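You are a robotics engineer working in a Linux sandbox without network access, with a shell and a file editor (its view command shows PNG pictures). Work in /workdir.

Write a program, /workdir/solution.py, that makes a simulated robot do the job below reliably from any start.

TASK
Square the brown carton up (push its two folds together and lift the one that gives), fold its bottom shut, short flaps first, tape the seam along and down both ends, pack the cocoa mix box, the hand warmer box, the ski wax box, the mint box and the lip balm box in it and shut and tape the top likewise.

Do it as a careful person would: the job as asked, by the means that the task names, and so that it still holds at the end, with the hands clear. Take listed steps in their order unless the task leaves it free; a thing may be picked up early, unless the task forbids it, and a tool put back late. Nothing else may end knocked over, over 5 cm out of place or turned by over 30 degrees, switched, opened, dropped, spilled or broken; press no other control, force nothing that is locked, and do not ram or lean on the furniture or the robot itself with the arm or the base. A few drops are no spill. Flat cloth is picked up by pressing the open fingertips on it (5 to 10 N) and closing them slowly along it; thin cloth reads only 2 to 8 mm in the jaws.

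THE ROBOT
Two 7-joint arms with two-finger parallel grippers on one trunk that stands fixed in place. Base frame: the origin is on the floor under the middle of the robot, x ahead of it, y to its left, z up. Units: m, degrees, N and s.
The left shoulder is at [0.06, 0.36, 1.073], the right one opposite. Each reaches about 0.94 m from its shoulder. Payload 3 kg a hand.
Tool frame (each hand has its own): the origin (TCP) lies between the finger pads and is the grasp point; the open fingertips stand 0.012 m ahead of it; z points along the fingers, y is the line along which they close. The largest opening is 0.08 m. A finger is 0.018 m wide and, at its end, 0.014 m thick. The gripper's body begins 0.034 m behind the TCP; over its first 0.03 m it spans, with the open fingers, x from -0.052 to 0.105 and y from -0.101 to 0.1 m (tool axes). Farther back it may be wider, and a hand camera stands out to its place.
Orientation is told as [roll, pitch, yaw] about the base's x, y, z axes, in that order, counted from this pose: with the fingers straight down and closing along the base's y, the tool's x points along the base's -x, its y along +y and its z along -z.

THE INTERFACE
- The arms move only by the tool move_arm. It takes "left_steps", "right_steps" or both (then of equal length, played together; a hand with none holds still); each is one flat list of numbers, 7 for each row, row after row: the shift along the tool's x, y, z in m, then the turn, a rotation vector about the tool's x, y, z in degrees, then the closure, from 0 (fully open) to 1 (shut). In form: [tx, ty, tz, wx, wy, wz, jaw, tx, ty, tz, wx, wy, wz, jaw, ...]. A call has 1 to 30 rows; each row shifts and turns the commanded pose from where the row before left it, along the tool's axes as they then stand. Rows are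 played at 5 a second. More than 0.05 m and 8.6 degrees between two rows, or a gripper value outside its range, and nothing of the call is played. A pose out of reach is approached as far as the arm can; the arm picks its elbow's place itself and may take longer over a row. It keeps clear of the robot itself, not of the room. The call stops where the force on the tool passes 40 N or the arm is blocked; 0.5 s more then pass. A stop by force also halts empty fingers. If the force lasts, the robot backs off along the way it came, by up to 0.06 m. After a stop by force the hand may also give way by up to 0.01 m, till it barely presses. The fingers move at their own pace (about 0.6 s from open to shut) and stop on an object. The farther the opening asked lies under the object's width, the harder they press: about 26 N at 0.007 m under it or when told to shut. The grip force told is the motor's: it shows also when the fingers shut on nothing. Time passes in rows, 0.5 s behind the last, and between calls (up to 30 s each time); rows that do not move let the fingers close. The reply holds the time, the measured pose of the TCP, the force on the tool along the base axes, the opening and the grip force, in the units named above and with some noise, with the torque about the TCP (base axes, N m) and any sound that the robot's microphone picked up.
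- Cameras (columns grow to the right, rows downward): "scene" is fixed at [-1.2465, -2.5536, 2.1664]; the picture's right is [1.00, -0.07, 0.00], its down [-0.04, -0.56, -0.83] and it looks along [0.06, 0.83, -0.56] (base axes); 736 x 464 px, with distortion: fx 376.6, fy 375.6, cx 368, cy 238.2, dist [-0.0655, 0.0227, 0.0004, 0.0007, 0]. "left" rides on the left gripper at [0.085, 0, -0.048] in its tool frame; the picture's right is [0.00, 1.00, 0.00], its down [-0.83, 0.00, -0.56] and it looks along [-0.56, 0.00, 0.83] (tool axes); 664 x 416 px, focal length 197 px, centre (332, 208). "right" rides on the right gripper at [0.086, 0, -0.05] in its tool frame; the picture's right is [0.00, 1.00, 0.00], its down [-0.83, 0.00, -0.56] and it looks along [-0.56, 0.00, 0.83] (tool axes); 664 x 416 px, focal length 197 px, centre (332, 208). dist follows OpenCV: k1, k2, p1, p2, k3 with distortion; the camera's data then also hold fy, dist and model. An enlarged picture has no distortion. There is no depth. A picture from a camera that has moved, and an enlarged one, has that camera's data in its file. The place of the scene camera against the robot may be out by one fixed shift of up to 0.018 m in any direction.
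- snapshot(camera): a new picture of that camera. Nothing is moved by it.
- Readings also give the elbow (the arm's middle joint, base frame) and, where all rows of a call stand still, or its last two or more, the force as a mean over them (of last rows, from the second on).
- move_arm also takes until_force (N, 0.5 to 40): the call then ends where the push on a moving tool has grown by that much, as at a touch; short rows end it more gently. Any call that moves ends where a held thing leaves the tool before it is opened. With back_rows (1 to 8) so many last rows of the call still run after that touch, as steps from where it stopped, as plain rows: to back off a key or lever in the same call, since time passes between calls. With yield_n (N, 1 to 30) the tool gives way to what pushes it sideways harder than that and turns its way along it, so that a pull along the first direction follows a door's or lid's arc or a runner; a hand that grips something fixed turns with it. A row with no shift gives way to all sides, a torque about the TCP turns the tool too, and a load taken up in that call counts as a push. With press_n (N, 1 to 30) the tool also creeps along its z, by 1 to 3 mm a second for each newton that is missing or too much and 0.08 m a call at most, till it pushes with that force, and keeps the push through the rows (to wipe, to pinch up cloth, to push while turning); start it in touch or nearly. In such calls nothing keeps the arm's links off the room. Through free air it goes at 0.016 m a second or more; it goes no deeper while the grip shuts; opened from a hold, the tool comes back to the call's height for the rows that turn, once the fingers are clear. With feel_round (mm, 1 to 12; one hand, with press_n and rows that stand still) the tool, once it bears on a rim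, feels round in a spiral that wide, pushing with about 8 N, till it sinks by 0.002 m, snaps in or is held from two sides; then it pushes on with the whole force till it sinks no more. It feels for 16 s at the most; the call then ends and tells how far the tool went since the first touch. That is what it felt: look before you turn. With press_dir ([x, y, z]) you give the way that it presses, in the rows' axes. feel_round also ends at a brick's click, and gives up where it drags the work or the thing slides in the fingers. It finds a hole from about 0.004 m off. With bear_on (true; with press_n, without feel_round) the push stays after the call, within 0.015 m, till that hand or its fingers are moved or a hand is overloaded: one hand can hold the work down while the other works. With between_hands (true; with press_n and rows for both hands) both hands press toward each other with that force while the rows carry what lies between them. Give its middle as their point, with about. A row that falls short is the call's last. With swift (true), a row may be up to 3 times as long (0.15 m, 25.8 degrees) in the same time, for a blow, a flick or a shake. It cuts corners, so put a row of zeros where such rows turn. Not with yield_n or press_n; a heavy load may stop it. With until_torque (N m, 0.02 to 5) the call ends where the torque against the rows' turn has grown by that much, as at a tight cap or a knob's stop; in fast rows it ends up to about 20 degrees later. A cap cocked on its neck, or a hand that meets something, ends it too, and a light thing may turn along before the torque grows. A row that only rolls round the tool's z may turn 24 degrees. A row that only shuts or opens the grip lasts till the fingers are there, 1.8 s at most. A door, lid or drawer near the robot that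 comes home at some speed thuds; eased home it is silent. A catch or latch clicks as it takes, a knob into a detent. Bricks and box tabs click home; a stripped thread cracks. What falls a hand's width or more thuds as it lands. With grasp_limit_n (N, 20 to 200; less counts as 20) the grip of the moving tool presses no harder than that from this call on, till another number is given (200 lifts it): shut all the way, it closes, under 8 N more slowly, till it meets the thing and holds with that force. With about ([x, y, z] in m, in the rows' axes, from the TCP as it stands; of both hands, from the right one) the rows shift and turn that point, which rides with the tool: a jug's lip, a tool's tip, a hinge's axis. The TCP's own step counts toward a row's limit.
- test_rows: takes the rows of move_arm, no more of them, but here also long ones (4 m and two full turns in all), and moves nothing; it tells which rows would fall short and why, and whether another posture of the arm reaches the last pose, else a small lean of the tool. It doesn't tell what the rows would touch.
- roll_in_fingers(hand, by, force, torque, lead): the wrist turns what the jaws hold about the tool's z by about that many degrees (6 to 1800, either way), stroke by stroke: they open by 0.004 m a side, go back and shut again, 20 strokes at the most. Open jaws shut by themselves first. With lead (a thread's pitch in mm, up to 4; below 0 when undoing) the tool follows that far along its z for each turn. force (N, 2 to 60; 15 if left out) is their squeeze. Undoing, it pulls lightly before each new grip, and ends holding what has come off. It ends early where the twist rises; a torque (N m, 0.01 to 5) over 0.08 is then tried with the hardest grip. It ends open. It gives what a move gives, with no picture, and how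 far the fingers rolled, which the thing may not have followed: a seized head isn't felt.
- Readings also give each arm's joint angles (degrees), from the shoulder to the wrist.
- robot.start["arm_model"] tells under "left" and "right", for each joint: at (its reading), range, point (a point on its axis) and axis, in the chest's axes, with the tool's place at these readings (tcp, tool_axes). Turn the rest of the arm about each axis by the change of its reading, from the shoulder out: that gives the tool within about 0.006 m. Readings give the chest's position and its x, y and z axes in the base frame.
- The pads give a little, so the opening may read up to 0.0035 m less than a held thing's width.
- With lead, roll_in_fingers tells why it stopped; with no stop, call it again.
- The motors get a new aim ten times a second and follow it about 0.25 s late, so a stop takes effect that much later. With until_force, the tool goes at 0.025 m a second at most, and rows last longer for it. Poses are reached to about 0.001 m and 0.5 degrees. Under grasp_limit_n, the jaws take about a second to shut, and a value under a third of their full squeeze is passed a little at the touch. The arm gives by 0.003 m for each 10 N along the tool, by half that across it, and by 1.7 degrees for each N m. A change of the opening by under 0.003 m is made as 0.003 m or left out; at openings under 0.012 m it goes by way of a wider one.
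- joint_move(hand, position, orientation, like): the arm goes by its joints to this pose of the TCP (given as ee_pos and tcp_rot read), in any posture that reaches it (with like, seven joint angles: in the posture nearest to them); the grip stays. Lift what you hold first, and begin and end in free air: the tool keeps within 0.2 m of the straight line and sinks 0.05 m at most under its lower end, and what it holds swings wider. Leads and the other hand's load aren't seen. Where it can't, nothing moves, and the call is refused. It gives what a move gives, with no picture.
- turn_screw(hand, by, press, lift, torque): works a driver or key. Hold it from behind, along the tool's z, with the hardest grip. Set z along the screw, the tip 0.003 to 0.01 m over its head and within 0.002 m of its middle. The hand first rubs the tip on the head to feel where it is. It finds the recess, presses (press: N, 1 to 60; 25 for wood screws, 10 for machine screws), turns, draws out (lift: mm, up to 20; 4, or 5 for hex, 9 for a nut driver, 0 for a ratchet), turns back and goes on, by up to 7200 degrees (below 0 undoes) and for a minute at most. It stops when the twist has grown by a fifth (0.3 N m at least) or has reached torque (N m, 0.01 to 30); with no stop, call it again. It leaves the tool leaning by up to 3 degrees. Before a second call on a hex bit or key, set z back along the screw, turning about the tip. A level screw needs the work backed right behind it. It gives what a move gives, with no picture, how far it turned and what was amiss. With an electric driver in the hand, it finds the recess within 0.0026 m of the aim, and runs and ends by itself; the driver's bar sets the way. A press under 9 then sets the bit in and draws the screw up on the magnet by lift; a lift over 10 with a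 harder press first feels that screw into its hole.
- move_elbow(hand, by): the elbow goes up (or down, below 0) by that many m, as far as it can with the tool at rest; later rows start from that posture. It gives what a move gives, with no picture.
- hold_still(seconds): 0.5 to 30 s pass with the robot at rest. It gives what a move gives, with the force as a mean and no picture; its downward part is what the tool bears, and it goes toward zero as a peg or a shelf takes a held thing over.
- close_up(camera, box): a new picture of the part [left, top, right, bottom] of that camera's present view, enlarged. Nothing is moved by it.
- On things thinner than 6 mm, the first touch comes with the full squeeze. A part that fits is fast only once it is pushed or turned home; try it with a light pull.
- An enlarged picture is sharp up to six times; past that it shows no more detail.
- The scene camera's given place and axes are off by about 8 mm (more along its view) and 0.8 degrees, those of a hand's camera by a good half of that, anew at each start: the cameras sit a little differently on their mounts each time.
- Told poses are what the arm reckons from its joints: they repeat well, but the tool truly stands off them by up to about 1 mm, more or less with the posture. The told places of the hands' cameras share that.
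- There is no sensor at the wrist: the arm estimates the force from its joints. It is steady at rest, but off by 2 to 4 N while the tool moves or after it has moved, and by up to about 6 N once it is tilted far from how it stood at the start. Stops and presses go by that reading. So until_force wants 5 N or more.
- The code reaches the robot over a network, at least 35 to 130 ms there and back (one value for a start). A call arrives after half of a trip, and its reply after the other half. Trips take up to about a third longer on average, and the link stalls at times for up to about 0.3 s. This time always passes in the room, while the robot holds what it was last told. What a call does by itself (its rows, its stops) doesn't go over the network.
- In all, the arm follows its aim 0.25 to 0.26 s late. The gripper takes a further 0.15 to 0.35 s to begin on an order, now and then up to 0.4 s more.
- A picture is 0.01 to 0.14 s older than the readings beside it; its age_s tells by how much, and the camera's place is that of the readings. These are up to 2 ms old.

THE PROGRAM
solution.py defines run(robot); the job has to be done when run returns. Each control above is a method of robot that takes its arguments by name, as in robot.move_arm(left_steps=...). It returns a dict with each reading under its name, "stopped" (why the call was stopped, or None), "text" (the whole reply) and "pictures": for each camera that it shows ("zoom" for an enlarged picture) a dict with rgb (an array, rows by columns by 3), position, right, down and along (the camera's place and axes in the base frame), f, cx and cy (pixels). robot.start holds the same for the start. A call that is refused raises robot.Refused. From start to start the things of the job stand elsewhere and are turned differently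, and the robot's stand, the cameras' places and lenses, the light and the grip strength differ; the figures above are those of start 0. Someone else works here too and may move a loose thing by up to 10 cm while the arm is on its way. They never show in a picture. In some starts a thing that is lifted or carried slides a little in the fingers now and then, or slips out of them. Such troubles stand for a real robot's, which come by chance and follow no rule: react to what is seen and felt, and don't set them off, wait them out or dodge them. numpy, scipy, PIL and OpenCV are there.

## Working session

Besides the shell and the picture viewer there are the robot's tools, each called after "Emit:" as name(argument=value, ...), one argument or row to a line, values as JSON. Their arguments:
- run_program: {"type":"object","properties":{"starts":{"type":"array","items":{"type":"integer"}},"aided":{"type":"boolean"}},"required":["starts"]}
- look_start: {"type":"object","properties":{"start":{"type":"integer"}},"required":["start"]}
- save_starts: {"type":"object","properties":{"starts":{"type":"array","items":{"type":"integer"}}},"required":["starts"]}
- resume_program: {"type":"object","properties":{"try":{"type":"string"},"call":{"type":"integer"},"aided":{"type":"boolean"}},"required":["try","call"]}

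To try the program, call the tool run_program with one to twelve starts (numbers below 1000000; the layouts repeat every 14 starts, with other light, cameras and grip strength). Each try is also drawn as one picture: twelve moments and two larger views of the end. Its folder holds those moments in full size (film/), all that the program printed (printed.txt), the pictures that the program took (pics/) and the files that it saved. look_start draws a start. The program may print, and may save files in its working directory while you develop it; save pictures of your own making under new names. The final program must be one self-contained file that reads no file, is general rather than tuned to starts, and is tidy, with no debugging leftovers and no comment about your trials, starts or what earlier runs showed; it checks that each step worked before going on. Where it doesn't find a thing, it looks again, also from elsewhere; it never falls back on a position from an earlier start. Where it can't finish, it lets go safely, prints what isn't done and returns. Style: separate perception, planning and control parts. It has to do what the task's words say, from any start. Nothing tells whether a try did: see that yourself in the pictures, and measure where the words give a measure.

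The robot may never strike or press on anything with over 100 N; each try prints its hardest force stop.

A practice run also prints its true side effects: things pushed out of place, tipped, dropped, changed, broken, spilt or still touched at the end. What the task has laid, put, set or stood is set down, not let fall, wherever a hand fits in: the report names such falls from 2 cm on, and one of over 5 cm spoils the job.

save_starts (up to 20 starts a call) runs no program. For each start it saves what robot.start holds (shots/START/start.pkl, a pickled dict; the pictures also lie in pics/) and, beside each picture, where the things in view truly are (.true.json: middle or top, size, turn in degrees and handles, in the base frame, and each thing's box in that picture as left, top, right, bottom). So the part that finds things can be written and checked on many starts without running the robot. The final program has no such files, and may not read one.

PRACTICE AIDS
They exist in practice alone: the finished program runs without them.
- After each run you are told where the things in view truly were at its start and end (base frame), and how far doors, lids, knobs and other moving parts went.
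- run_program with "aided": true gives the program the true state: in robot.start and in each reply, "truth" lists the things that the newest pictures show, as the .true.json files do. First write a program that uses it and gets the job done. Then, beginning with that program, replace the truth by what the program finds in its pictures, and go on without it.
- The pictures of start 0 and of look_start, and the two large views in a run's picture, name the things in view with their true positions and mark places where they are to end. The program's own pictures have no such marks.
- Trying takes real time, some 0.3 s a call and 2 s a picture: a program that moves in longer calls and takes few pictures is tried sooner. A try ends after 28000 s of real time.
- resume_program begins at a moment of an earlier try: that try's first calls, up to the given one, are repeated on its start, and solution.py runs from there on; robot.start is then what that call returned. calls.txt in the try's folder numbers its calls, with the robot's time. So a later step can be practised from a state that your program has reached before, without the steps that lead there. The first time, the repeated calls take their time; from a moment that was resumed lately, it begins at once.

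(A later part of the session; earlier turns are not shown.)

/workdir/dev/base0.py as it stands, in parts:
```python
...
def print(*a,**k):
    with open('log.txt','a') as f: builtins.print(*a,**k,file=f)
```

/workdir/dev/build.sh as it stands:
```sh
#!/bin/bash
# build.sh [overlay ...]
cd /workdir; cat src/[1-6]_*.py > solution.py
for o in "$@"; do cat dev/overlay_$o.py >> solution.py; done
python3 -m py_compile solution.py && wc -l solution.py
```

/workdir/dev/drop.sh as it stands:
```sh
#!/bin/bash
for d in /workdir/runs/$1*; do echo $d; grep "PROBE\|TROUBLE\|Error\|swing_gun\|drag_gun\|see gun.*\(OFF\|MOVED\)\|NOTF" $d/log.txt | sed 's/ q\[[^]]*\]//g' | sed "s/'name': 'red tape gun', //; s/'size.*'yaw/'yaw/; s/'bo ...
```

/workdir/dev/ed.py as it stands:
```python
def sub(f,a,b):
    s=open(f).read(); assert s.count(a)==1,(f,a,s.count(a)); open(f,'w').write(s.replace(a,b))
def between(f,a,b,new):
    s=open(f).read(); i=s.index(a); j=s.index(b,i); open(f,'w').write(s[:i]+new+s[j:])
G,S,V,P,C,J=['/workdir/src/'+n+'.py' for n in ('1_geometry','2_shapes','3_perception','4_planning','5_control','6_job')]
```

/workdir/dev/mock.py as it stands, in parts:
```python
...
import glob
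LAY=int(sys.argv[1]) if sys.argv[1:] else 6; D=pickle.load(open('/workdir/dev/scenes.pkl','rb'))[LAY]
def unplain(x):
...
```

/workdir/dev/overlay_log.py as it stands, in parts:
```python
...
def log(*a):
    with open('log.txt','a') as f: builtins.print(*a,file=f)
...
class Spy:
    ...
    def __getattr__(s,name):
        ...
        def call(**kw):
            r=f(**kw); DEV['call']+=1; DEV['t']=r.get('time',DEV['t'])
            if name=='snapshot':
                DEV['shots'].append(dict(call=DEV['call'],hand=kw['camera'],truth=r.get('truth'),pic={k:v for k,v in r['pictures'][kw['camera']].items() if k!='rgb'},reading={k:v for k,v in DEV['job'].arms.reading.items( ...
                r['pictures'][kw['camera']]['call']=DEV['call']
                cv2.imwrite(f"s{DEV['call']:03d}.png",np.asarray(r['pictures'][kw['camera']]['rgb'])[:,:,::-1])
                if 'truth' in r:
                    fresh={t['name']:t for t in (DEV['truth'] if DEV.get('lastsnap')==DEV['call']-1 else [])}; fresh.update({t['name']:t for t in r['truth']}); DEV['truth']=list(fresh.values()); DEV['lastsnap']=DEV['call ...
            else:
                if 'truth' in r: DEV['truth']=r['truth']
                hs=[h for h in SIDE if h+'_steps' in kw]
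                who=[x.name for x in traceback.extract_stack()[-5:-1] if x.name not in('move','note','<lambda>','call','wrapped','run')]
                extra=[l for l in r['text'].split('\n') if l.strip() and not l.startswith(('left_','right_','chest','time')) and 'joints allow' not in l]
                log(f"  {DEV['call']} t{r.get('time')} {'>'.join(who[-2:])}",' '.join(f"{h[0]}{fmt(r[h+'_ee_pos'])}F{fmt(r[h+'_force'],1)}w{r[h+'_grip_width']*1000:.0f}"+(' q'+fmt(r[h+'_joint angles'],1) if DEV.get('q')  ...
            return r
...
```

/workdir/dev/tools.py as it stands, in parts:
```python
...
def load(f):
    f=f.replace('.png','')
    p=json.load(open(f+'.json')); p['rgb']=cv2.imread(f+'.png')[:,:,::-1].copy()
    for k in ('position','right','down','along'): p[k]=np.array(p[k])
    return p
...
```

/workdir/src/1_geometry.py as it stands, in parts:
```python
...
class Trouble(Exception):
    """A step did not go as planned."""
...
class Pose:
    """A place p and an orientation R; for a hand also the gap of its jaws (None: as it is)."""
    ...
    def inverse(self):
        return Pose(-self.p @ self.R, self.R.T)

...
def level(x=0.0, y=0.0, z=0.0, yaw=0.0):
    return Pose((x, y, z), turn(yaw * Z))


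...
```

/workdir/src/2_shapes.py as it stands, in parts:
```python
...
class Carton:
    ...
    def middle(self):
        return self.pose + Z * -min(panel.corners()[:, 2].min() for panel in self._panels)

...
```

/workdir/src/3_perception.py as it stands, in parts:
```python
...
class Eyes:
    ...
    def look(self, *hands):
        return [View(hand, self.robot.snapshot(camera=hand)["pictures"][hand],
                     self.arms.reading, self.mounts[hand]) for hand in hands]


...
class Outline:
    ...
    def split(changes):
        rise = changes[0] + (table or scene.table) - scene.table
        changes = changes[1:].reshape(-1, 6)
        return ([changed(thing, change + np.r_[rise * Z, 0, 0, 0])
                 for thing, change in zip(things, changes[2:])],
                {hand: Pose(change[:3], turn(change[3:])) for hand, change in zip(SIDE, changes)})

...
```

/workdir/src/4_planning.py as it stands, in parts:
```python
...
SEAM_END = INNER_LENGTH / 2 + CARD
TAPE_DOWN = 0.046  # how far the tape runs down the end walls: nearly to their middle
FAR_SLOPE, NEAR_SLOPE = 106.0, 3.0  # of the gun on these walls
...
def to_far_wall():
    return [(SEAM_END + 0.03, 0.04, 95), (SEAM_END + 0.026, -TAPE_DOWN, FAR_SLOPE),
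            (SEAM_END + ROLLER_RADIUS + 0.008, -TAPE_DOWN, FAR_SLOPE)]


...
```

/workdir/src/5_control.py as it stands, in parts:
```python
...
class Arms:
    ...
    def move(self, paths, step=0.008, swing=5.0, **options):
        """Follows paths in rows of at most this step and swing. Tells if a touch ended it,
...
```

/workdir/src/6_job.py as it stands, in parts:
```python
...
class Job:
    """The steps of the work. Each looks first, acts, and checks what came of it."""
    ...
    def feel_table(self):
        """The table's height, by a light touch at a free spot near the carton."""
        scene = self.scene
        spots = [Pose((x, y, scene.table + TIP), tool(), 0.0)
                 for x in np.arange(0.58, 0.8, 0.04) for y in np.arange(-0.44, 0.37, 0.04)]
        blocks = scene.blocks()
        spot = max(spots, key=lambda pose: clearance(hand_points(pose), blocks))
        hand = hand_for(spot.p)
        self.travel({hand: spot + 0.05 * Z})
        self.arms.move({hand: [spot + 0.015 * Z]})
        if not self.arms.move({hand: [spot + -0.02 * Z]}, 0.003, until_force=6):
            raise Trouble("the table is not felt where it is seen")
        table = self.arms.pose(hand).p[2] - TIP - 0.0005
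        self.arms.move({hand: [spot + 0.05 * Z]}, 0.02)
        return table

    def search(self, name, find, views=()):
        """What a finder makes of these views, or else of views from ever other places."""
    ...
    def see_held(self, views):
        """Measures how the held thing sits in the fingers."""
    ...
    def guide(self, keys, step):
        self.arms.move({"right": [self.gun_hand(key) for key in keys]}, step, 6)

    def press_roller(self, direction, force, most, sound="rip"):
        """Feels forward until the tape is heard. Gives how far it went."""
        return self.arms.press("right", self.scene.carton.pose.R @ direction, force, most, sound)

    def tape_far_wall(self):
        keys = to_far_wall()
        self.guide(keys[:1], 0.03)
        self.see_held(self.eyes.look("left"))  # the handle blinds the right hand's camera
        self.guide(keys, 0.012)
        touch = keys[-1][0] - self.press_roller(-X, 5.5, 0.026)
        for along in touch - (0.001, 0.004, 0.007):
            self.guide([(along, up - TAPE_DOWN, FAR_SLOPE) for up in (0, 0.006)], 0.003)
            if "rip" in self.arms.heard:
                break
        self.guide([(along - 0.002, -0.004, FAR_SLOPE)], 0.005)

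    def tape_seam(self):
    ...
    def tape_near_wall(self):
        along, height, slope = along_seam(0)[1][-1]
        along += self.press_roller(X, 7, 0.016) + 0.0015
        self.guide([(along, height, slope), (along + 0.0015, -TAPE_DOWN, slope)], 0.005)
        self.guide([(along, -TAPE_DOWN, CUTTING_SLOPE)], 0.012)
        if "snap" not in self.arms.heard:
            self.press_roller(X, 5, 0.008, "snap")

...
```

```bash
cd /workdir; cat > dev/tp.py <<'EOF'
# digest of tapings
import sys,glob,re,pickle
for pat in sys.argv[1:]:
  for d in sorted(glob.glob(f'/workdir/runs/{pat}*')):
    try: g=max(s['reading']['right_grasp_force'] for s in pickle.load(open(d+'/dev.pkl','rb'))['shots'])
    except Exception: g=0
    out=None; ax=0
    for l in open(d+'/log.txt'):
        if 'see held' in l and 'tape gun' in l: out=f"{d[-11:].replace('start','')} g{g:.0f} "+(re.search(r'moved\S*',l) or [''])[0][5:]+' '; ax=0; continue
        m=re.match(r'\s+\d+ t\S+ (\S+) r\[(\S+?)\]F\[(\S+?)\]w(\d+)',l)
        if out is None or not m: continue
        who=m[1]; F=[int(x) for x in m[3].split(',')]; snd=''.join(w[0].upper() for w in l.partition('heard:')[2].replace(',',' ').split() if w in('rip','snap'))
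        if who=='tape_seam>guide' and '|' not in out: out+='| '; ax=2; n=0
        if who=='tape_seam>guide':
            n+=1
            if n==4: out+='| '; ax=0
        out+=(f"{F[ax]}{snd} " if 'press' in who else f"({F[ax]}{snd}{'w'+m[4] if int(m[4])>22 else ''}) ")
        if who.startswith('lay_strip>guide'): print(out); out=None
EOF
python3 dev/tp.py 075 076 078
```

```text
075_15 g41 [1,-2,3][0,-1,-1] (1) 0 0 1 1 0 1 1 4R (5) (4R) | (-3) -2 -2 -2 -2 3R (3RRR) (2RRRR) | (0R) -1 -2 -4 -9 (-10R) (-2S) (0) 
075_15 g41 [0,-2,5][0,-1,-1] (0) 0 -1 -1 0 0 1 2 5 6R (5) (6R) | (-4) -3 -2 -2 -2 3R (6RR) (1RRRR) | (-1R) -2 -4 -7 -9 -12 (-13R) (-2SRSR) (0S) 
075_16 g38 [0,-2,2][0,-1,-1] (1) 0 1 2 0 1 4 5 8R (6) (5R) | (-5) -4 -4 -2 2R (3RRR) (3RRRR) | (2R) 0 1 -1 -5 -10 (-9R) (-2S) (0) 
075_16 g38 [-1,-2,4][-1,-2,-1] (2) 3 1 1 1 1 4 6R (6) (6R) | (-4) -2 -3 -3R (-3RR) (-1RRRR) | (1R) 0 2 -2 -6 -9 (-12R) (-2SRRS) (1) 
075_18 g43 [-1,-2,4][-1,-2,-1] (2) 1 0 1 2 2 4 6R (5) (7R) | (-3) -2 -2 -1 5R (7RRR) (5RRRR) | (1R) 1 2 1 -2 -4 -6 (-8R) (2) 0 0S (2) 
075_18 g43 [1,-1,4][-1,-2,0] (1) 1 0 0 0 1 2 5R (6) (6R) | (-2) -1 -2 3R (8RRR) (4RRRR) | (1) 1 0 1 -4R (-8R) (-2SRRS) (1) 
075_19 g27 [0,-2,5][0,-2,-1] (-1) 1 0 0 1 2 4 6R (4) (3R) | (-6) -6 -6 -5 -4 2R (4RRR) (0RRRR) | (1) -1 0 0 -2 -5R (-6R) (-1w23) -1 -2 -1 -1 (0S) 
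075_19 g27 [0,-2,7][-1,-3,-1] (1) 1 0 0 0 1 3 6R (4) (5R) | (-7) -5 -6 -6 -1R (1RRR) (0RRRR) | (0) -1 1 0 -2R (-7R) (0SRw23) (0S) 
075_20 g28 [-1,-2,4][0,-1,0] (1) 1 1 2 0 1 3 5 6R (5) (4R) | (-6) -6 -6 -4R (4RRR) (1RRRR) | (1R) 0 0 -2 -6 -10 (-14R) (0w23) 0 -1 -1 -3S (0) 
075_20 g28 [0,-1,6][0,-2,0] (0) 0 2 1 0 0 2 3 4R (6) (4R) | (-6) -5 -6 -4 -2 1R (4RRR) (2RRRR) | (0R) 0 -1 -2 -6 -9 (-13R) (0SRw24) (0Sw24) 
076_17 g32 [-1,-1,6][0,-1,0] (4) 4 4 4 5 5 7 9R (8) (9R) | (-2) -1 -1 0 4R (6RRR) (5RRRR) | (5R) 4 4 2 -3 (-4R) (4w23) 4S (4) 
076_17 g32 [-1,-2,6][-1,-1,-1] (5) 6 6 5 5 5 8 10R (9) (9RR) | (-2) -1 0 0 0 3 8R (10RRR) (8RRRR) | (6R) 5 4 2 0 -2 (-6R) (5SRRw23) (5S) 
078_29 g37 [-4,-2,5][0,-3,-1] (1) 2 2 1 1 2 5 6R (5) (4R) | (-6) -5 -5 -2R (3RRR) (-1RRRR) | (1) 0 -3R (-6R) (-1) 0 -1 -3S (-1) 
078_30 g21 [1,-1,6][-1,-2,0] (-2) -1 -2 0 -1 0 3 2R (1) (2) | (-6) -5 -5 -3 3SR (4RRR) (1RRRR) | (-2R) -2 -2 -2 -4 -8 -9 (-8Rw23) (-2w24) -2 -2 -3 -2 (-1Sw24) 
078_30 g21 [1,-1,7][-1,-2,0] (-1) -2 -1 -2 -1 0 3 3R (2) (2) | (-5SR) -5 -4 0 3 6 (8RRR) (3RRRR) | (-2) -2 -2 -1 -1 -5R (-9R) (-3w24) -2 -3 -2 -2 (0Sw23) 
078_30 g21 [1,-1,4][0,-1,0] (-2) -1 0 0 0 0 1 2R (1) (2) | (-6) -4 -4 1SR (2RRR) (2RRRR) | (0) 0 0 -2 -5R (-9R) (-1w24) -1 0 -1 -1 (-2Sw23) 
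078_32 g42 [-4,-1,8][0,-5,0] (0) 1 1 1 1 1 2 4R (4) (7R) | (-6) -5 -3 3R (4RRR) (0RRRR) | (-1R) -2 -1 -3 -8 -10 (-11R) (0) 0 -2S (0) 
078_33 g31 [-4,-1,5][0,-2,0] (0) 0 1 1 0 2 4 5R (4) (4R) | (-5) -4 -4 -1R (4RRR) (-3RRRR) | (1R) 0 0 0 -7 (-9R) (-1w23) 0 0 0 -1 (0Sw23) 
078_34 g35 [-1,-2,6][-1,-1,-1] (-2) -2 -2 -2 -2 -2 0 2R (3) (6R) | (-3) -3 -3 -3 0 4R (7RRR) (3RRRR) | (0R) 0 -1 -4 -6 -9 (-12R) (1) -3S (-2) 
078_37 g33 [0,-1,7][-1,-2,0] (1) 2 1 0 1 -1 0 3 5R (5) (5R) | (-6) -5 -5 1R (3RRR) (0RRRRR) | (0R) -1 0 -3 -7 -10 (-12R) (-1) -1 -4S (-2) 
078_40 g41 [-2,-1,6][0,-3,0] (-3) -5 -4 -4 -4 -2 -1 2R (1) (2R) | (-2) -2 -1 4R (5RRR) (1RRRR) | (-6R) -5 -4 -8 -11 -14 (-15R) (-6S) (-2) 
078_41 g37 [-3,-2,6][0,-2,-1] (-1) 0 1 0 -1 2 4R (4) (3R) | (-2) 0 -1 -2 6R (6RRR) (0RRRR) | (0R) -2 -3 -5 -7 -8 -11 (-16R) (0) -2S (-2) 
```

```bash
cd /workdir; cat > /tmp/e.py <<'EOF'
import sys; sys.path.insert(0,'/workdir/dev')
from ed import *
sub(J,'''        for along in touch - (0.001, 0.004, 0.007):
            self.guide([(along, up - TAPE_DOWN, FAR_SLOPE) for up in (0, 0.006)], 0.003)
            if "rip" in self.arms.heard:
                break
        self.guide([(along - 0.002, -0.004, FAR_SLOPE)], 0.005)
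''','''        for along in touch - (0.003, 0.007, 0.011):  # harder, if no tape is heard to go on
            self.guide([(along, up - TAPE_DOWN, FAR_SLOPE) for up in (0, 0.006)], 0.003)
            self.guide([(along - 0.002, -0.004, FAR_SLOPE)], 0.005)
            if self.arms.heard.count("rip") > 1:
                return
            self.guide([(along + 0.004, -TAPE_DOWN, FAR_SLOPE)], 0.005)
        self.guide(keys[::-1], 0.012)
        raise Trouble("the tape does not go on the far wall")
''')
sub(J,'self.press_roller(X, 5, 0.008, "snap")','self.press_roller(X, 5, 0.02, "snap")')
sub(J,"if not self.arms.move({hand: [spot + -0.02 * Z]}, 0.003, until_force=6):","if not self.arms.move({hand: [spot + -0.02 * Z]}, 0.0012, until_force=6):")
EOF
python3 /tmp/e.py; sed -i "s/w{r\[h+'_grip_width'\]\*1000:.0f}/w{r[h+'_grip_width']*1000:.1f}/" dev/overlay_log.py; sed -i "s/w(\\\\d+)',l)/w([\\\\d.]+)',l)/; s/if int(m\[4\])>22/if float(m[4])>22.25/" dev/tp.py
cat > dev/overlay_stop.py <<'EOF'

_st0=Job.steps
def _stop_steps(s):
    L=_st0(s); return L[:[w for w,_ in L].index('tip the carton on its end')]
Job.steps=_stop_steps
EOF
dev/build.sh log check stop; python3 dev/resume.py 78_30 | tail -c 200
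```

```text
2532 solution.py
e carton bottom up', 93: 'spread the long bottom flaps', 104: 'fold the short bottom flaps', 115: 'fold the long bottom flaps', 132: 'tape the bottom', 205: 'tape the bottom', 277: 'tape the bottom'}
```

```bash
cd /workdir; python3 dev/resume.py 78_30 132; for d in runs/078*; do echo $d; sed -n '/== exp/,$p' $d/log.txt | grep "PROBE\|TROUBLE\|Error\|see gun.*\(MOVED\)\|gun.*NOTF" | sed 's/ q\[[^]]*\]//g' | sed "s/'name': 'red tape gun', //; s/'size.*'yaw/'yaw/; s/'box.*//; s/'foot_top.*//; s/ [bflr][BT]-*[0-9]*//g; s/ l wall[0-9]*//; s/PROBE //; s/'//g; s/tape gun//" | cut -c1-100 | uniq | grep -v "MOVED 0.0[0-4]" | awk '/NOTF/{n++; if(n>2) next} {print}' | head -26; done
```

```text
/workdir/runs/078_start30/ 132 tape the bottom
runs/078_start29
runs/078_start30
runs/078_start32
runs/078_start33
runs/078_start34
runs/078_start37
runs/078_start40
runs/078_start41
```

Emit:
resume_program(
  try="078_start30",
  call=132,
  aided=true,
)

```text
start 30: the program ran to its end; ended at 451 s after 71 calls; force stops 0; side effects: none; picture: runs/079_start30/film.png
truly, at the start (base frame, m): cocoa mix box middle [0.808, 0.173, 0.758], turned 16.0 degrees; brown carton inside top [0.694, 0.0, 0.818], turned -94.0 degrees; hand warmer box middle [0.797, 0.358, 0.758], turned 83.0 degrees; ski wax box middle [0.679, 0.273, 0.754], turned 168.0 degrees; mint box middle [0.651, -0.326, 0.752], turned 24.0 degrees; lip balm box middle [0.773, -0.325, 0.751], turned 139.0 degrees; brown carton back bottom flap middle [0.64, -0.147, 0.751], turned to 0.0 degrees (shut 90.0, open 0.0); brown carton back wall middle [0.729, -0.153, 0.751], turned to 178.0 degrees (shut 90.0, open 0.0); brown carton back top flap middle [0.818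, -0.159, 0.751], turned to 0.0 degrees (shut 90.0, open 0.0); brown carton left bottom flap middle [0.656, 0.037, 0.748], turned to 0.0 degrees (shut 90.0, open 0.0); red tape gun middle [0.834, -0.474, 0.769], turned -12.0 degrees; brown carton front bottom flap middle [0.65, 0.003, 0.742], turned to 0.0 degrees (shut 90.0, open 0.0); brown carton left wall middle [0.741, 0.032, 0.748], turned to 2.0 degrees (shut 90.0, open 0.0)
truly, at the end (base frame, m): brown carton middle [0.683, 0.014, 0.866], turned 164.0 degrees; cocoa mix box middle [0.816, 0.174, 0.758], turned -31.0 degrees; brown carton inside top [0.663, -0.06, 0.911], turned 164.0 degrees; hand warmer box middle [0.797, 0.358, 0.758], turned 83.0 degrees; ski wax box middle [0.679, 0.273, 0.754], turned 168.0 degrees; mint box middle [0.64, -0.326, 0.752], turned 179.0 degrees; lip balm box middle [0.766, -0.351, 0.751], turned 180.0 degrees; brown carton back wall middle [0.636, -0.132, 0.866], turned to 92.6 degrees (shut 90.0, open 0.0); brown carton back bottom flap middle [0.646, -0.095, 0.917], turned to 90.2 degrees (shut 90.0, open 0.0); brown carton front bottom flap middle [0.673, -0.023, 0.917], turned to 90.3 degrees (shut 90.0, open 0.0); brown carton right bottom flap middle [0.588, -0.041, 0.913], turned to 90.0 degrees (shut 90.0, open 0.0); brown carton right wall middle [0.552, -0.029, 0.866], turned to 87.4 degrees (shut 90.0, open 0.0); brown carton left bottom flap middle [0.731, -0.077, 0.913], turned to 90.0 degrees (shut 90.0, open 0.0); brown carton back top flap middle [0.636, -0.132, 0.778], turned to 0.5 degrees (shut 90.0, open 0.0); brown carton front top flap middle [0.683, 0.013, 0.778], turned to 1.9 degrees (shut 90.0, open 0.0); brown carton left wall middle [0.767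, -0.089, 0.866], turned to 87.4 degrees (shut 90.0, open 0.0)
truly, parts that move: brown carton back bottom flap turns from 90 (shut) to 0 (open) degrees: 0 at the start, -125.7 to 90.3 on the way, 90.2 at the end; brown carton back wall turns from 90 (shut) to 0 (open) degrees: 178 at the start, 45 to 178 on the way, 92.6 at the end; brown carton back top flap turns from 90 (shut) to 0 (open) degrees: 0 at the start, -2.1 to 2 on the way, 0.5 at the end; brown carton left bottom flap turns from 90 (shut) to 0 (open) degrees: 0 at the start, 0 to 104.2 on the way, 90 at the end; brown carton front bottom flap turns from 90 (shut) to 0 (open) degrees: 0 at the start, -120.1 to 90.4 on the way, 90.3 at the end; brown carton left wall turns from 90 (shut) to 0 (open) degrees: 2 at the start, 2 to 135 on the way, 87.4 at the end; brown carton left top flap turns from 90 (shut) to 0 (open) degrees: 0 at the start, 0 to 0 on the way, 0 at the end; brown carton front top flap turns from 90 (shut) to 0 (open) degrees: 0 at the start, -0.2 to 1.9 on the way, 1.9 at the end
```

```bash
cd /workdir; python3 dev/tp.py 079; cat > dev/drop.sh <<'EOF'
#!/bin/bash
for d in /workdir/runs/$1*; do echo $d; sed -n '/== put the tape gun back/,$p' $d/log.txt | grep "PROBE\|TROUBLE\|Error\|see gun.*\(MOVED\)\|gun.*NOTF" | sed 's/ q\[[^]]*\]//g' | sed "s/'name': 'red tape gun', //; s/'size.*'yaw/'yaw/; s/'box.*//; s/'foot_top.*//; s/ [bflr][BT]-*[0-9]*//g; s/ l wall[0-9]*//; s/PROBE //; s/'//g; s/tape gun//; s/^result True.*/result True/; s/   see gun//; s/{centre: //" | cut -c1-${2:-100} | uniq | grep -v "MOVED 0.0[0-4]" | awk '/NOTF/{n++; if(n>2) next} {print}' | head -${3:-30}; done
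EOF
dev/drop.sh 078
```

```text
079_30 g21 [0,-1,8][-1,-2,0] (-2) -1 -1 -1 0 2 3R (3w22.4) (3w22.4) (-1) (2w22.8) (1Rw23.2) | (-5R) -5 -5 0 5 (5RRR) (1RRRR) | (-2) 0 -2 -2 -4R (-8R) (-1w23.6) -2 -1 -1 -1 -1 -2 -4S (-2w22.4) 
/workdir/runs/078_start29
drop out 3 15
lies [0.806, -0.525, 0.769], yaw: -8.0, tilt: 0, 
 [275, 276]: None 6s NOTFOUND 
 [278, 279]: [832,-620,769] yaw9.1 tilt0 ag0.90 MOVED 0.117 17  
result True
 [324, 325]: None 6s NOTFOUND 
 [327, 328]: [831,-618,769] yaw9.3 tilt0 ag0.90 MOVED 0.140 5  
drop return 11 17
lies [0.751, -0.492, 0.769], yaw: -87.0, tilt: 0, 
 [365, 366]: [712,-639,769] yaw-87.2 tilt0 ag0.74 MOVED 0.124 98 OFF[4,-3,0]-0 fl0 7s 
TROUBLE the work does not stay where it is seen
TROUBLE stopped in row 4 (right hand): the force on the tool passed its limit at 40 N (the readings 
TROUBLE the work does not stay where it is seen
result False [0.862, -0.499, 0.769], yaw: -73.0, tilt: 0, 
/workdir/runs/078_start30
/workdir/runs/078_start32
drop return 6 15
lies [0.754, -0.236, 0.767], yaw: -32.0, tilt: 176, 
 [232, 233]: [905,-260,777] yaw-31.2 tilt4 ag0.95 MOVED 0.360 179  
 [278, 279]: [842,-619,769] yaw-0.0 tilt0 ag0.94 MOVED 0.273 179  
result True
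drop out 10 15
lies None
 [378, 379]: [861,-196,777] yaw-14.9 tilt4 ag0.98 MOVED 0.428 180  
 [409, 410]: [842,-616,769] yaw0.3 tilt0 ag0.97 MOVED 0.340 179 OFF[3,3,0]0 fl0  
result True
drop back 11 12
stop stopped in row 12 (left hand): the force on the tool passed its limit at 40 N (the readings are
lies None
 [470, 471]: [718,-489,777] yaw-138.2 tilt4 ag0.74 MOVED 0.248 176 OFF[-1,5,1]-1 fl0 7s 
TROUBLE stopped in row 3 (right hand): the force on the tool passed its limit at 40 N (the readings 
 [564, 565]: [837,-616,769] yaw0.4 tilt0 ag0.96 MOVED 0.225 176 OFF[3,3,0]0 fl0  
result True
drop in 3 14
lies None
 [629, 630]: [794,-445,777] yaw-127.3 tilt4 ag0.76 MOVED 0.229 177 5s 
 [682, 683]: [837,-617,769] yaw0.2 tilt0 ag0.96 MOVED 0.148 176 OFF[3,3,0]0 fl0  
result True
/workdir/runs/078_start33
drop out 9 15
lies None
 [214, 215]: [766,-169,777] yaw-20.6 tilt4 ag0.96 MOVED 0.426 179  
 [233, 234]: [837,-581,769] yaw9.8 tilt0 ag0.92 MOVED 0.416 179  
result True
drop return 13 15
lies [0.744, -0.454, 0.792], yaw: -21.0, tilt: 20, 
result True
drop in 3 14
lies None
 [386, 387]: None 6s NOTFOUND 
 [389, 390]: None 6s NOTFOUND 
 [392, 393]: [822,-381,777] yaw-116.2 tilt4 ag0.77 MOVED 0.207 177 15s 
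TROUBLE stopped in row 3 (right hand): the force on the tool passed its limit at 40 N (the readings 
 [488, 489]: [840,-582,769] yaw0.0 tilt0 ag0.92 MOVED 0.181 177  
result True
drop back 9 12
lies None
 [532, 533]: [791,-632,777] yaw-109.8 tilt4 ag0.78 MOVED 0.099 177 7s 
 [552, 553]: [838,-609,769] yaw9.8 tilt0 ag0.95 MOVED 0.057 177  
TROUBLE the  does not lie where it belongs
TROUBLE the  does not lie where it belongs
result True
/workdir/runs/078_start34
drop out 3 13
lies [0.712, -0.353, 0.783], yaw: -31.0, tilt: 14, 
result True
drop return 11 13
lies [0.707, -0.39, 0.769], yaw: -7.0, tilt: 0, 
TROUBLE stopped in row 8 (right hand): the force on the tool passed its limit at 40 N (the readings 
result True
drop in 2 14
lies None
 [342, 343]: [773,-381,777] yaw-132.4 tilt4 ag0.71 MOVED 0.117 176 OFF[-9,2,1]-1 fl0 6s 
 [385, 386]: [833,-487,769] yaw10.3 tilt0 ag0.89 MOVED 0.193 176  
result True
drop back 2 12
lies None
 [429, 430]: None 7s NOTFOUND 
 [432, 433]: None 7s NOTFOUND 
TROUBLE recover the  is not seen
TROUBLE the  is not seen
TROUBLE recover the  is not seen
TROUBLE recover the  is not seen
result False None
/workdir/runs/078_start37
drop return 8 14
lies [0.702, -0.357, 0.795], yaw: -10.0, tilt: 23, 
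 [239, 240]: [833,-427,766] yaw-10.3 tilt19 ag0.78 MOVED 0.067 28 OFF[0,4,-29]-0 fl0 7s 
 [260, 261]: [841,-482,768] yaw10.1 tilt0 ag0.87 MOVED 0.056 28 OFF[-1,4,-1]0 fl0 6s 
result True
drop out 5 14
lies [0.726, -0.369, 0.777], yaw: -6.0, tilt: 7, 
 [306, 307]: [862,-431,771] yaw-5.7 tilt5 ag0.79 MOVED 0.054 18 OFF[1,3,-6]0 fl0 5s 
 [327, 328]: [837,-512,768] yaw10.1 tilt0 ag0.90 MOVED 0.085 17 OFF[0,4,-1]0 fl0  
result True
drop in 11 14
lies [1.015, -0.14, 0.769], yaw: 111.0, tilt: 0, 
 [372, 373]: [1011,13,768] yaw110.6 tilt0 ag0.46 MOVED 0.517 99 6s 
TROUBLE the  cannot be handled where it lies
result False None
/workdir/runs/078_start40
drop out 0 14
lies [0.796, -0.447, 0.769], yaw: -4.0, tilt: 0, 
result True
drop return 7 14
lies [0.738, -0.269, 0.781], yaw: -18.0, tilt: 9, 
 [292, 293]: [862,-356,791] yaw-15.5 tilt5 ag0.81 MOVED 0.196 14 OFF[5,5,10]3 fl0 6s 
TROUBLE stopped in row 11 (right hand): the held thing left the tool; the commanded pose is now the 
 [310, 311]: [827,-592,769] yaw-11.9 tilt0 ag0.93 MOVED 0.238 11  
TROUBLE stopped in row 5 (right hand): the held thing left the tool; the commanded pose is now the m
result True
drop in 5 14
lies None
 [375, 376]: [1086,-150,777] yaw-76.4 tilt4 ag0.37 MOVED 0.417 178 6s 
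TROUBLE the  cannot be handled where it lies
 [381, 382]: None 6s NOTFOUND 
 [384, 385]: None 6s NOTFOUND 
TROUBLE recover the  is not seen
TROUBLE recover the  is not seen
result False [1.01, -0.025, 0.793], yaw: -78.0, tilt: 126, 
/workdir/runs/078_start41
drop out 13 15
lies None
 [189, 190]: None 7s NOTFOUND 
 [192, 193]: None 7s NOTFOUND 
TROUBLE recover the  is not seen
 [206]: [1150,117,801] yaw-27.9 tilt90 ag0.00 MOVED 0.680 90 OFF[348,497,-45]62 fl0  
TROUBLE the right arm cannot reach a pose
TROUBLE recover the  is not seen
TROUBLE recover the  is not seen
result False [0.751, -0.239, 0.837], yaw: -90.0, tilt: 92, 
```

```bash
cd /workdir; grep "see carton" runs/079_start30/log.txt | head -3 | cut -c1-150; cat > dev/overlay_exp.py <<'EOF'

def exp_far(s):
    arms=s.arms; c0=s.scene.carton
    keys=to_far_wall(); s.guide(keys[:1],0.03); s.see_held(s.eyes.look('left')); s.guide(keys,0.012)
    for yaw,slope in ((-4,106),(4,106),(0,112),(0,118),(-4,118),(4,118),(0,106)):
        piv=c0.middle@Pose(SEAM_END*X); s.scene.carton=replace(c0,pose=piv@level(yaw=yaw)@piv.inverse()@c0.pose)
        log('PROBE',yaw,slope); arms.heard=[]
        try:
            s.guide([(keys[1][0],-TAPE_DOWN,slope),(keys[-1][0],-TAPE_DOWN,slope)],0.008)
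            along=keys[-1][0]-s.press_roller(-X,6.5,0.022)-0.001
            for h in (-0.036,-0.026,-0.016,-0.006): s.guide([(along,h,slope)]*4,0.004)
            s.guide([(keys[1][0],-0.006,slope)],0.008)
        except Trouble as t: log('TROUBLE',t)
    raise SystemExit
Job.tape_far_wall=exp_far
EOF
dev/build.sh log check exp;  python3 dev/resume.py 78_30 132
```

```text
   see carton [139, 140]: standing[658,-61,740] yaw-17.0 skew-3.3 [93,92,92,89,0,0,0,0] ag0.79  
   see carton [194]: standing[658,-58,740] yaw-15.9 skew-0.5 [87,96,92,89,0,0,0,0] ag0.72  
2542 solution.py
/workdir/runs/078_start30/ 132 tape the bottom
```

Emit:
resume_program(
  try="078_start30",
  call=132,
  aided=true,
)

```text
start 30: the program ran to its end; ended at 492 s after 121 calls; force stops 0; side effects: parcel back bottom is still touched; parcel front bottom is still touched; parcel gun is still touched; picture: runs/080_start30/film.png
truly, at the start (base frame, m): cocoa mix box middle [0.808, 0.173, 0.758], turned 16.0 degrees; brown carton inside top [0.694, 0.0, 0.818], turned -94.0 degrees; hand warmer box middle [0.797, 0.358, 0.758], turned 83.0 degrees; ski wax box middle [0.679, 0.273, 0.754], turned 168.0 degrees; mint box middle [0.651, -0.326, 0.752], turned 24.0 degrees; lip balm box middle [0.773, -0.325, 0.751], turned 139.0 degrees; brown carton back bottom flap middle [0.64, -0.147, 0.751], turned to 0.0 degrees (shut 90.0, open 0.0); brown carton back wall middle [0.729, -0.153, 0.751], turned to 178.0 degrees (shut 90.0, open 0.0); brown carton back top flap middle [0.818, -0.159, 0.751], turned to 0.0 degrees (shut 90.0, open 0.0); brown carton left bottom flap middle [0.656, 0.037, 0.748], turned to 0.0 degrees (shut 90.0, open 0.0); red tape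 gun middle [0.834, -0.474, 0.769], turned -12.0 degrees; brown carton front bottom flap middle [0.65, 0.003, 0.742], turned to 0.0 degrees (shut 90.0, open 0.0); brown carton left wall middle [0.741, 0.032, 0.748], turned to 2.0 degrees (shut 90.0, open 0.0)
truly, at the end (base frame, m): brown carton middle [0.682, 0.012, 0.866], turned 164.0 degrees; cocoa mix box middle [0.816, 0.174, 0.758], turned -31.0 degrees; brown carton inside top [0.66, -0.062, 0.911], turned 164.0 degrees; hand warmer box middle [0.797, 0.358, 0.758], turned 83.0 degrees; ski wax box middle [0.679, 0.273, 0.754], turned 168.0 degrees; mint box middle [0.64, -0.326, 0.752], turned 179.0 degrees; lip balm box middle [0.766, -0.351, 0.751], turned 180.0 degrees; brown carton right bottom flap middle [0.586, -0.042, 0.913], turned to 90.0 degrees (shut 90.0, open 0.0); red tape gun middle [0.873, -0.126, 1.026], turned 165.0 degrees; brown carton right wall middle [0.55, -0.031, 0.866], turned to 87.7 degrees (shut 90.0, open 0.0); brown carton back bottom flap middle [0.644, -0.098, 0.917], turned to 90.3 degrees (shut 90.0, open 0.0); brown carton front bottom flap middle [0.671, -0.025, 0.917], turned to 90.3 degrees (shut 90.0, open 0.0); brown carton back wall middle [0.634, -0.134, 0.866], turned to 92.3 degrees (shut 90.0, open 0.0); brown carton left bottom flap middle [0.729, -0.08, 0.913], turned to 90.0 degrees (shut 90.0, open 0.0); brown carton right top flap middle [0.55, -0.03, 0.782], turned to 0.0 degrees (shut 90.0, open 0.0); brown carton front top flap middle [0.681, 0.011, 0.778], turned to 1.0 degrees (shut 90.0, open 0.0)
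truly, parts that move: brown carton back bottom flap turns from 90 (shut) to 0 (open) degrees: 0 at the start, 0 to 90.3 on the way, 90.3 at the end; brown carton back wall turns from 90 (shut) to 0 (open) degrees: 178 at the start, 92.2 to 178 on the way, 92.3 at the end; brown carton back top flap turns from 90 (shut) to 0 (open) degrees: 0 at the start, 0 to 1.7 on the way, 1.7 at the end; brown carton left bottom flap turns from 90 (shut) to 0 (open) degrees: 0 at the start, 0 to 90 on the way, 90 at the end; brown carton front bottom flap turns from 90 (shut) to 0 (open) degrees: 0 at the start, 0 to 90.3 on the way, 90.3 at the end; brown carton left wall turns from 90 (shut) to 0 (open) degrees: 2 at the start, 2 to 87.8 on the way, 87.8 at the end; brown carton right bottom flap turns from 90 (shut) to 0 (open) degrees: 88.3 at the start, 88.3 to 90 on the way, 90 at the end; brown carton right wall turns from 90 (shut) to 0 (open) degrees: 87.8 at the start, 87.7 to 87.8 on the way, 87.7 at the end
```

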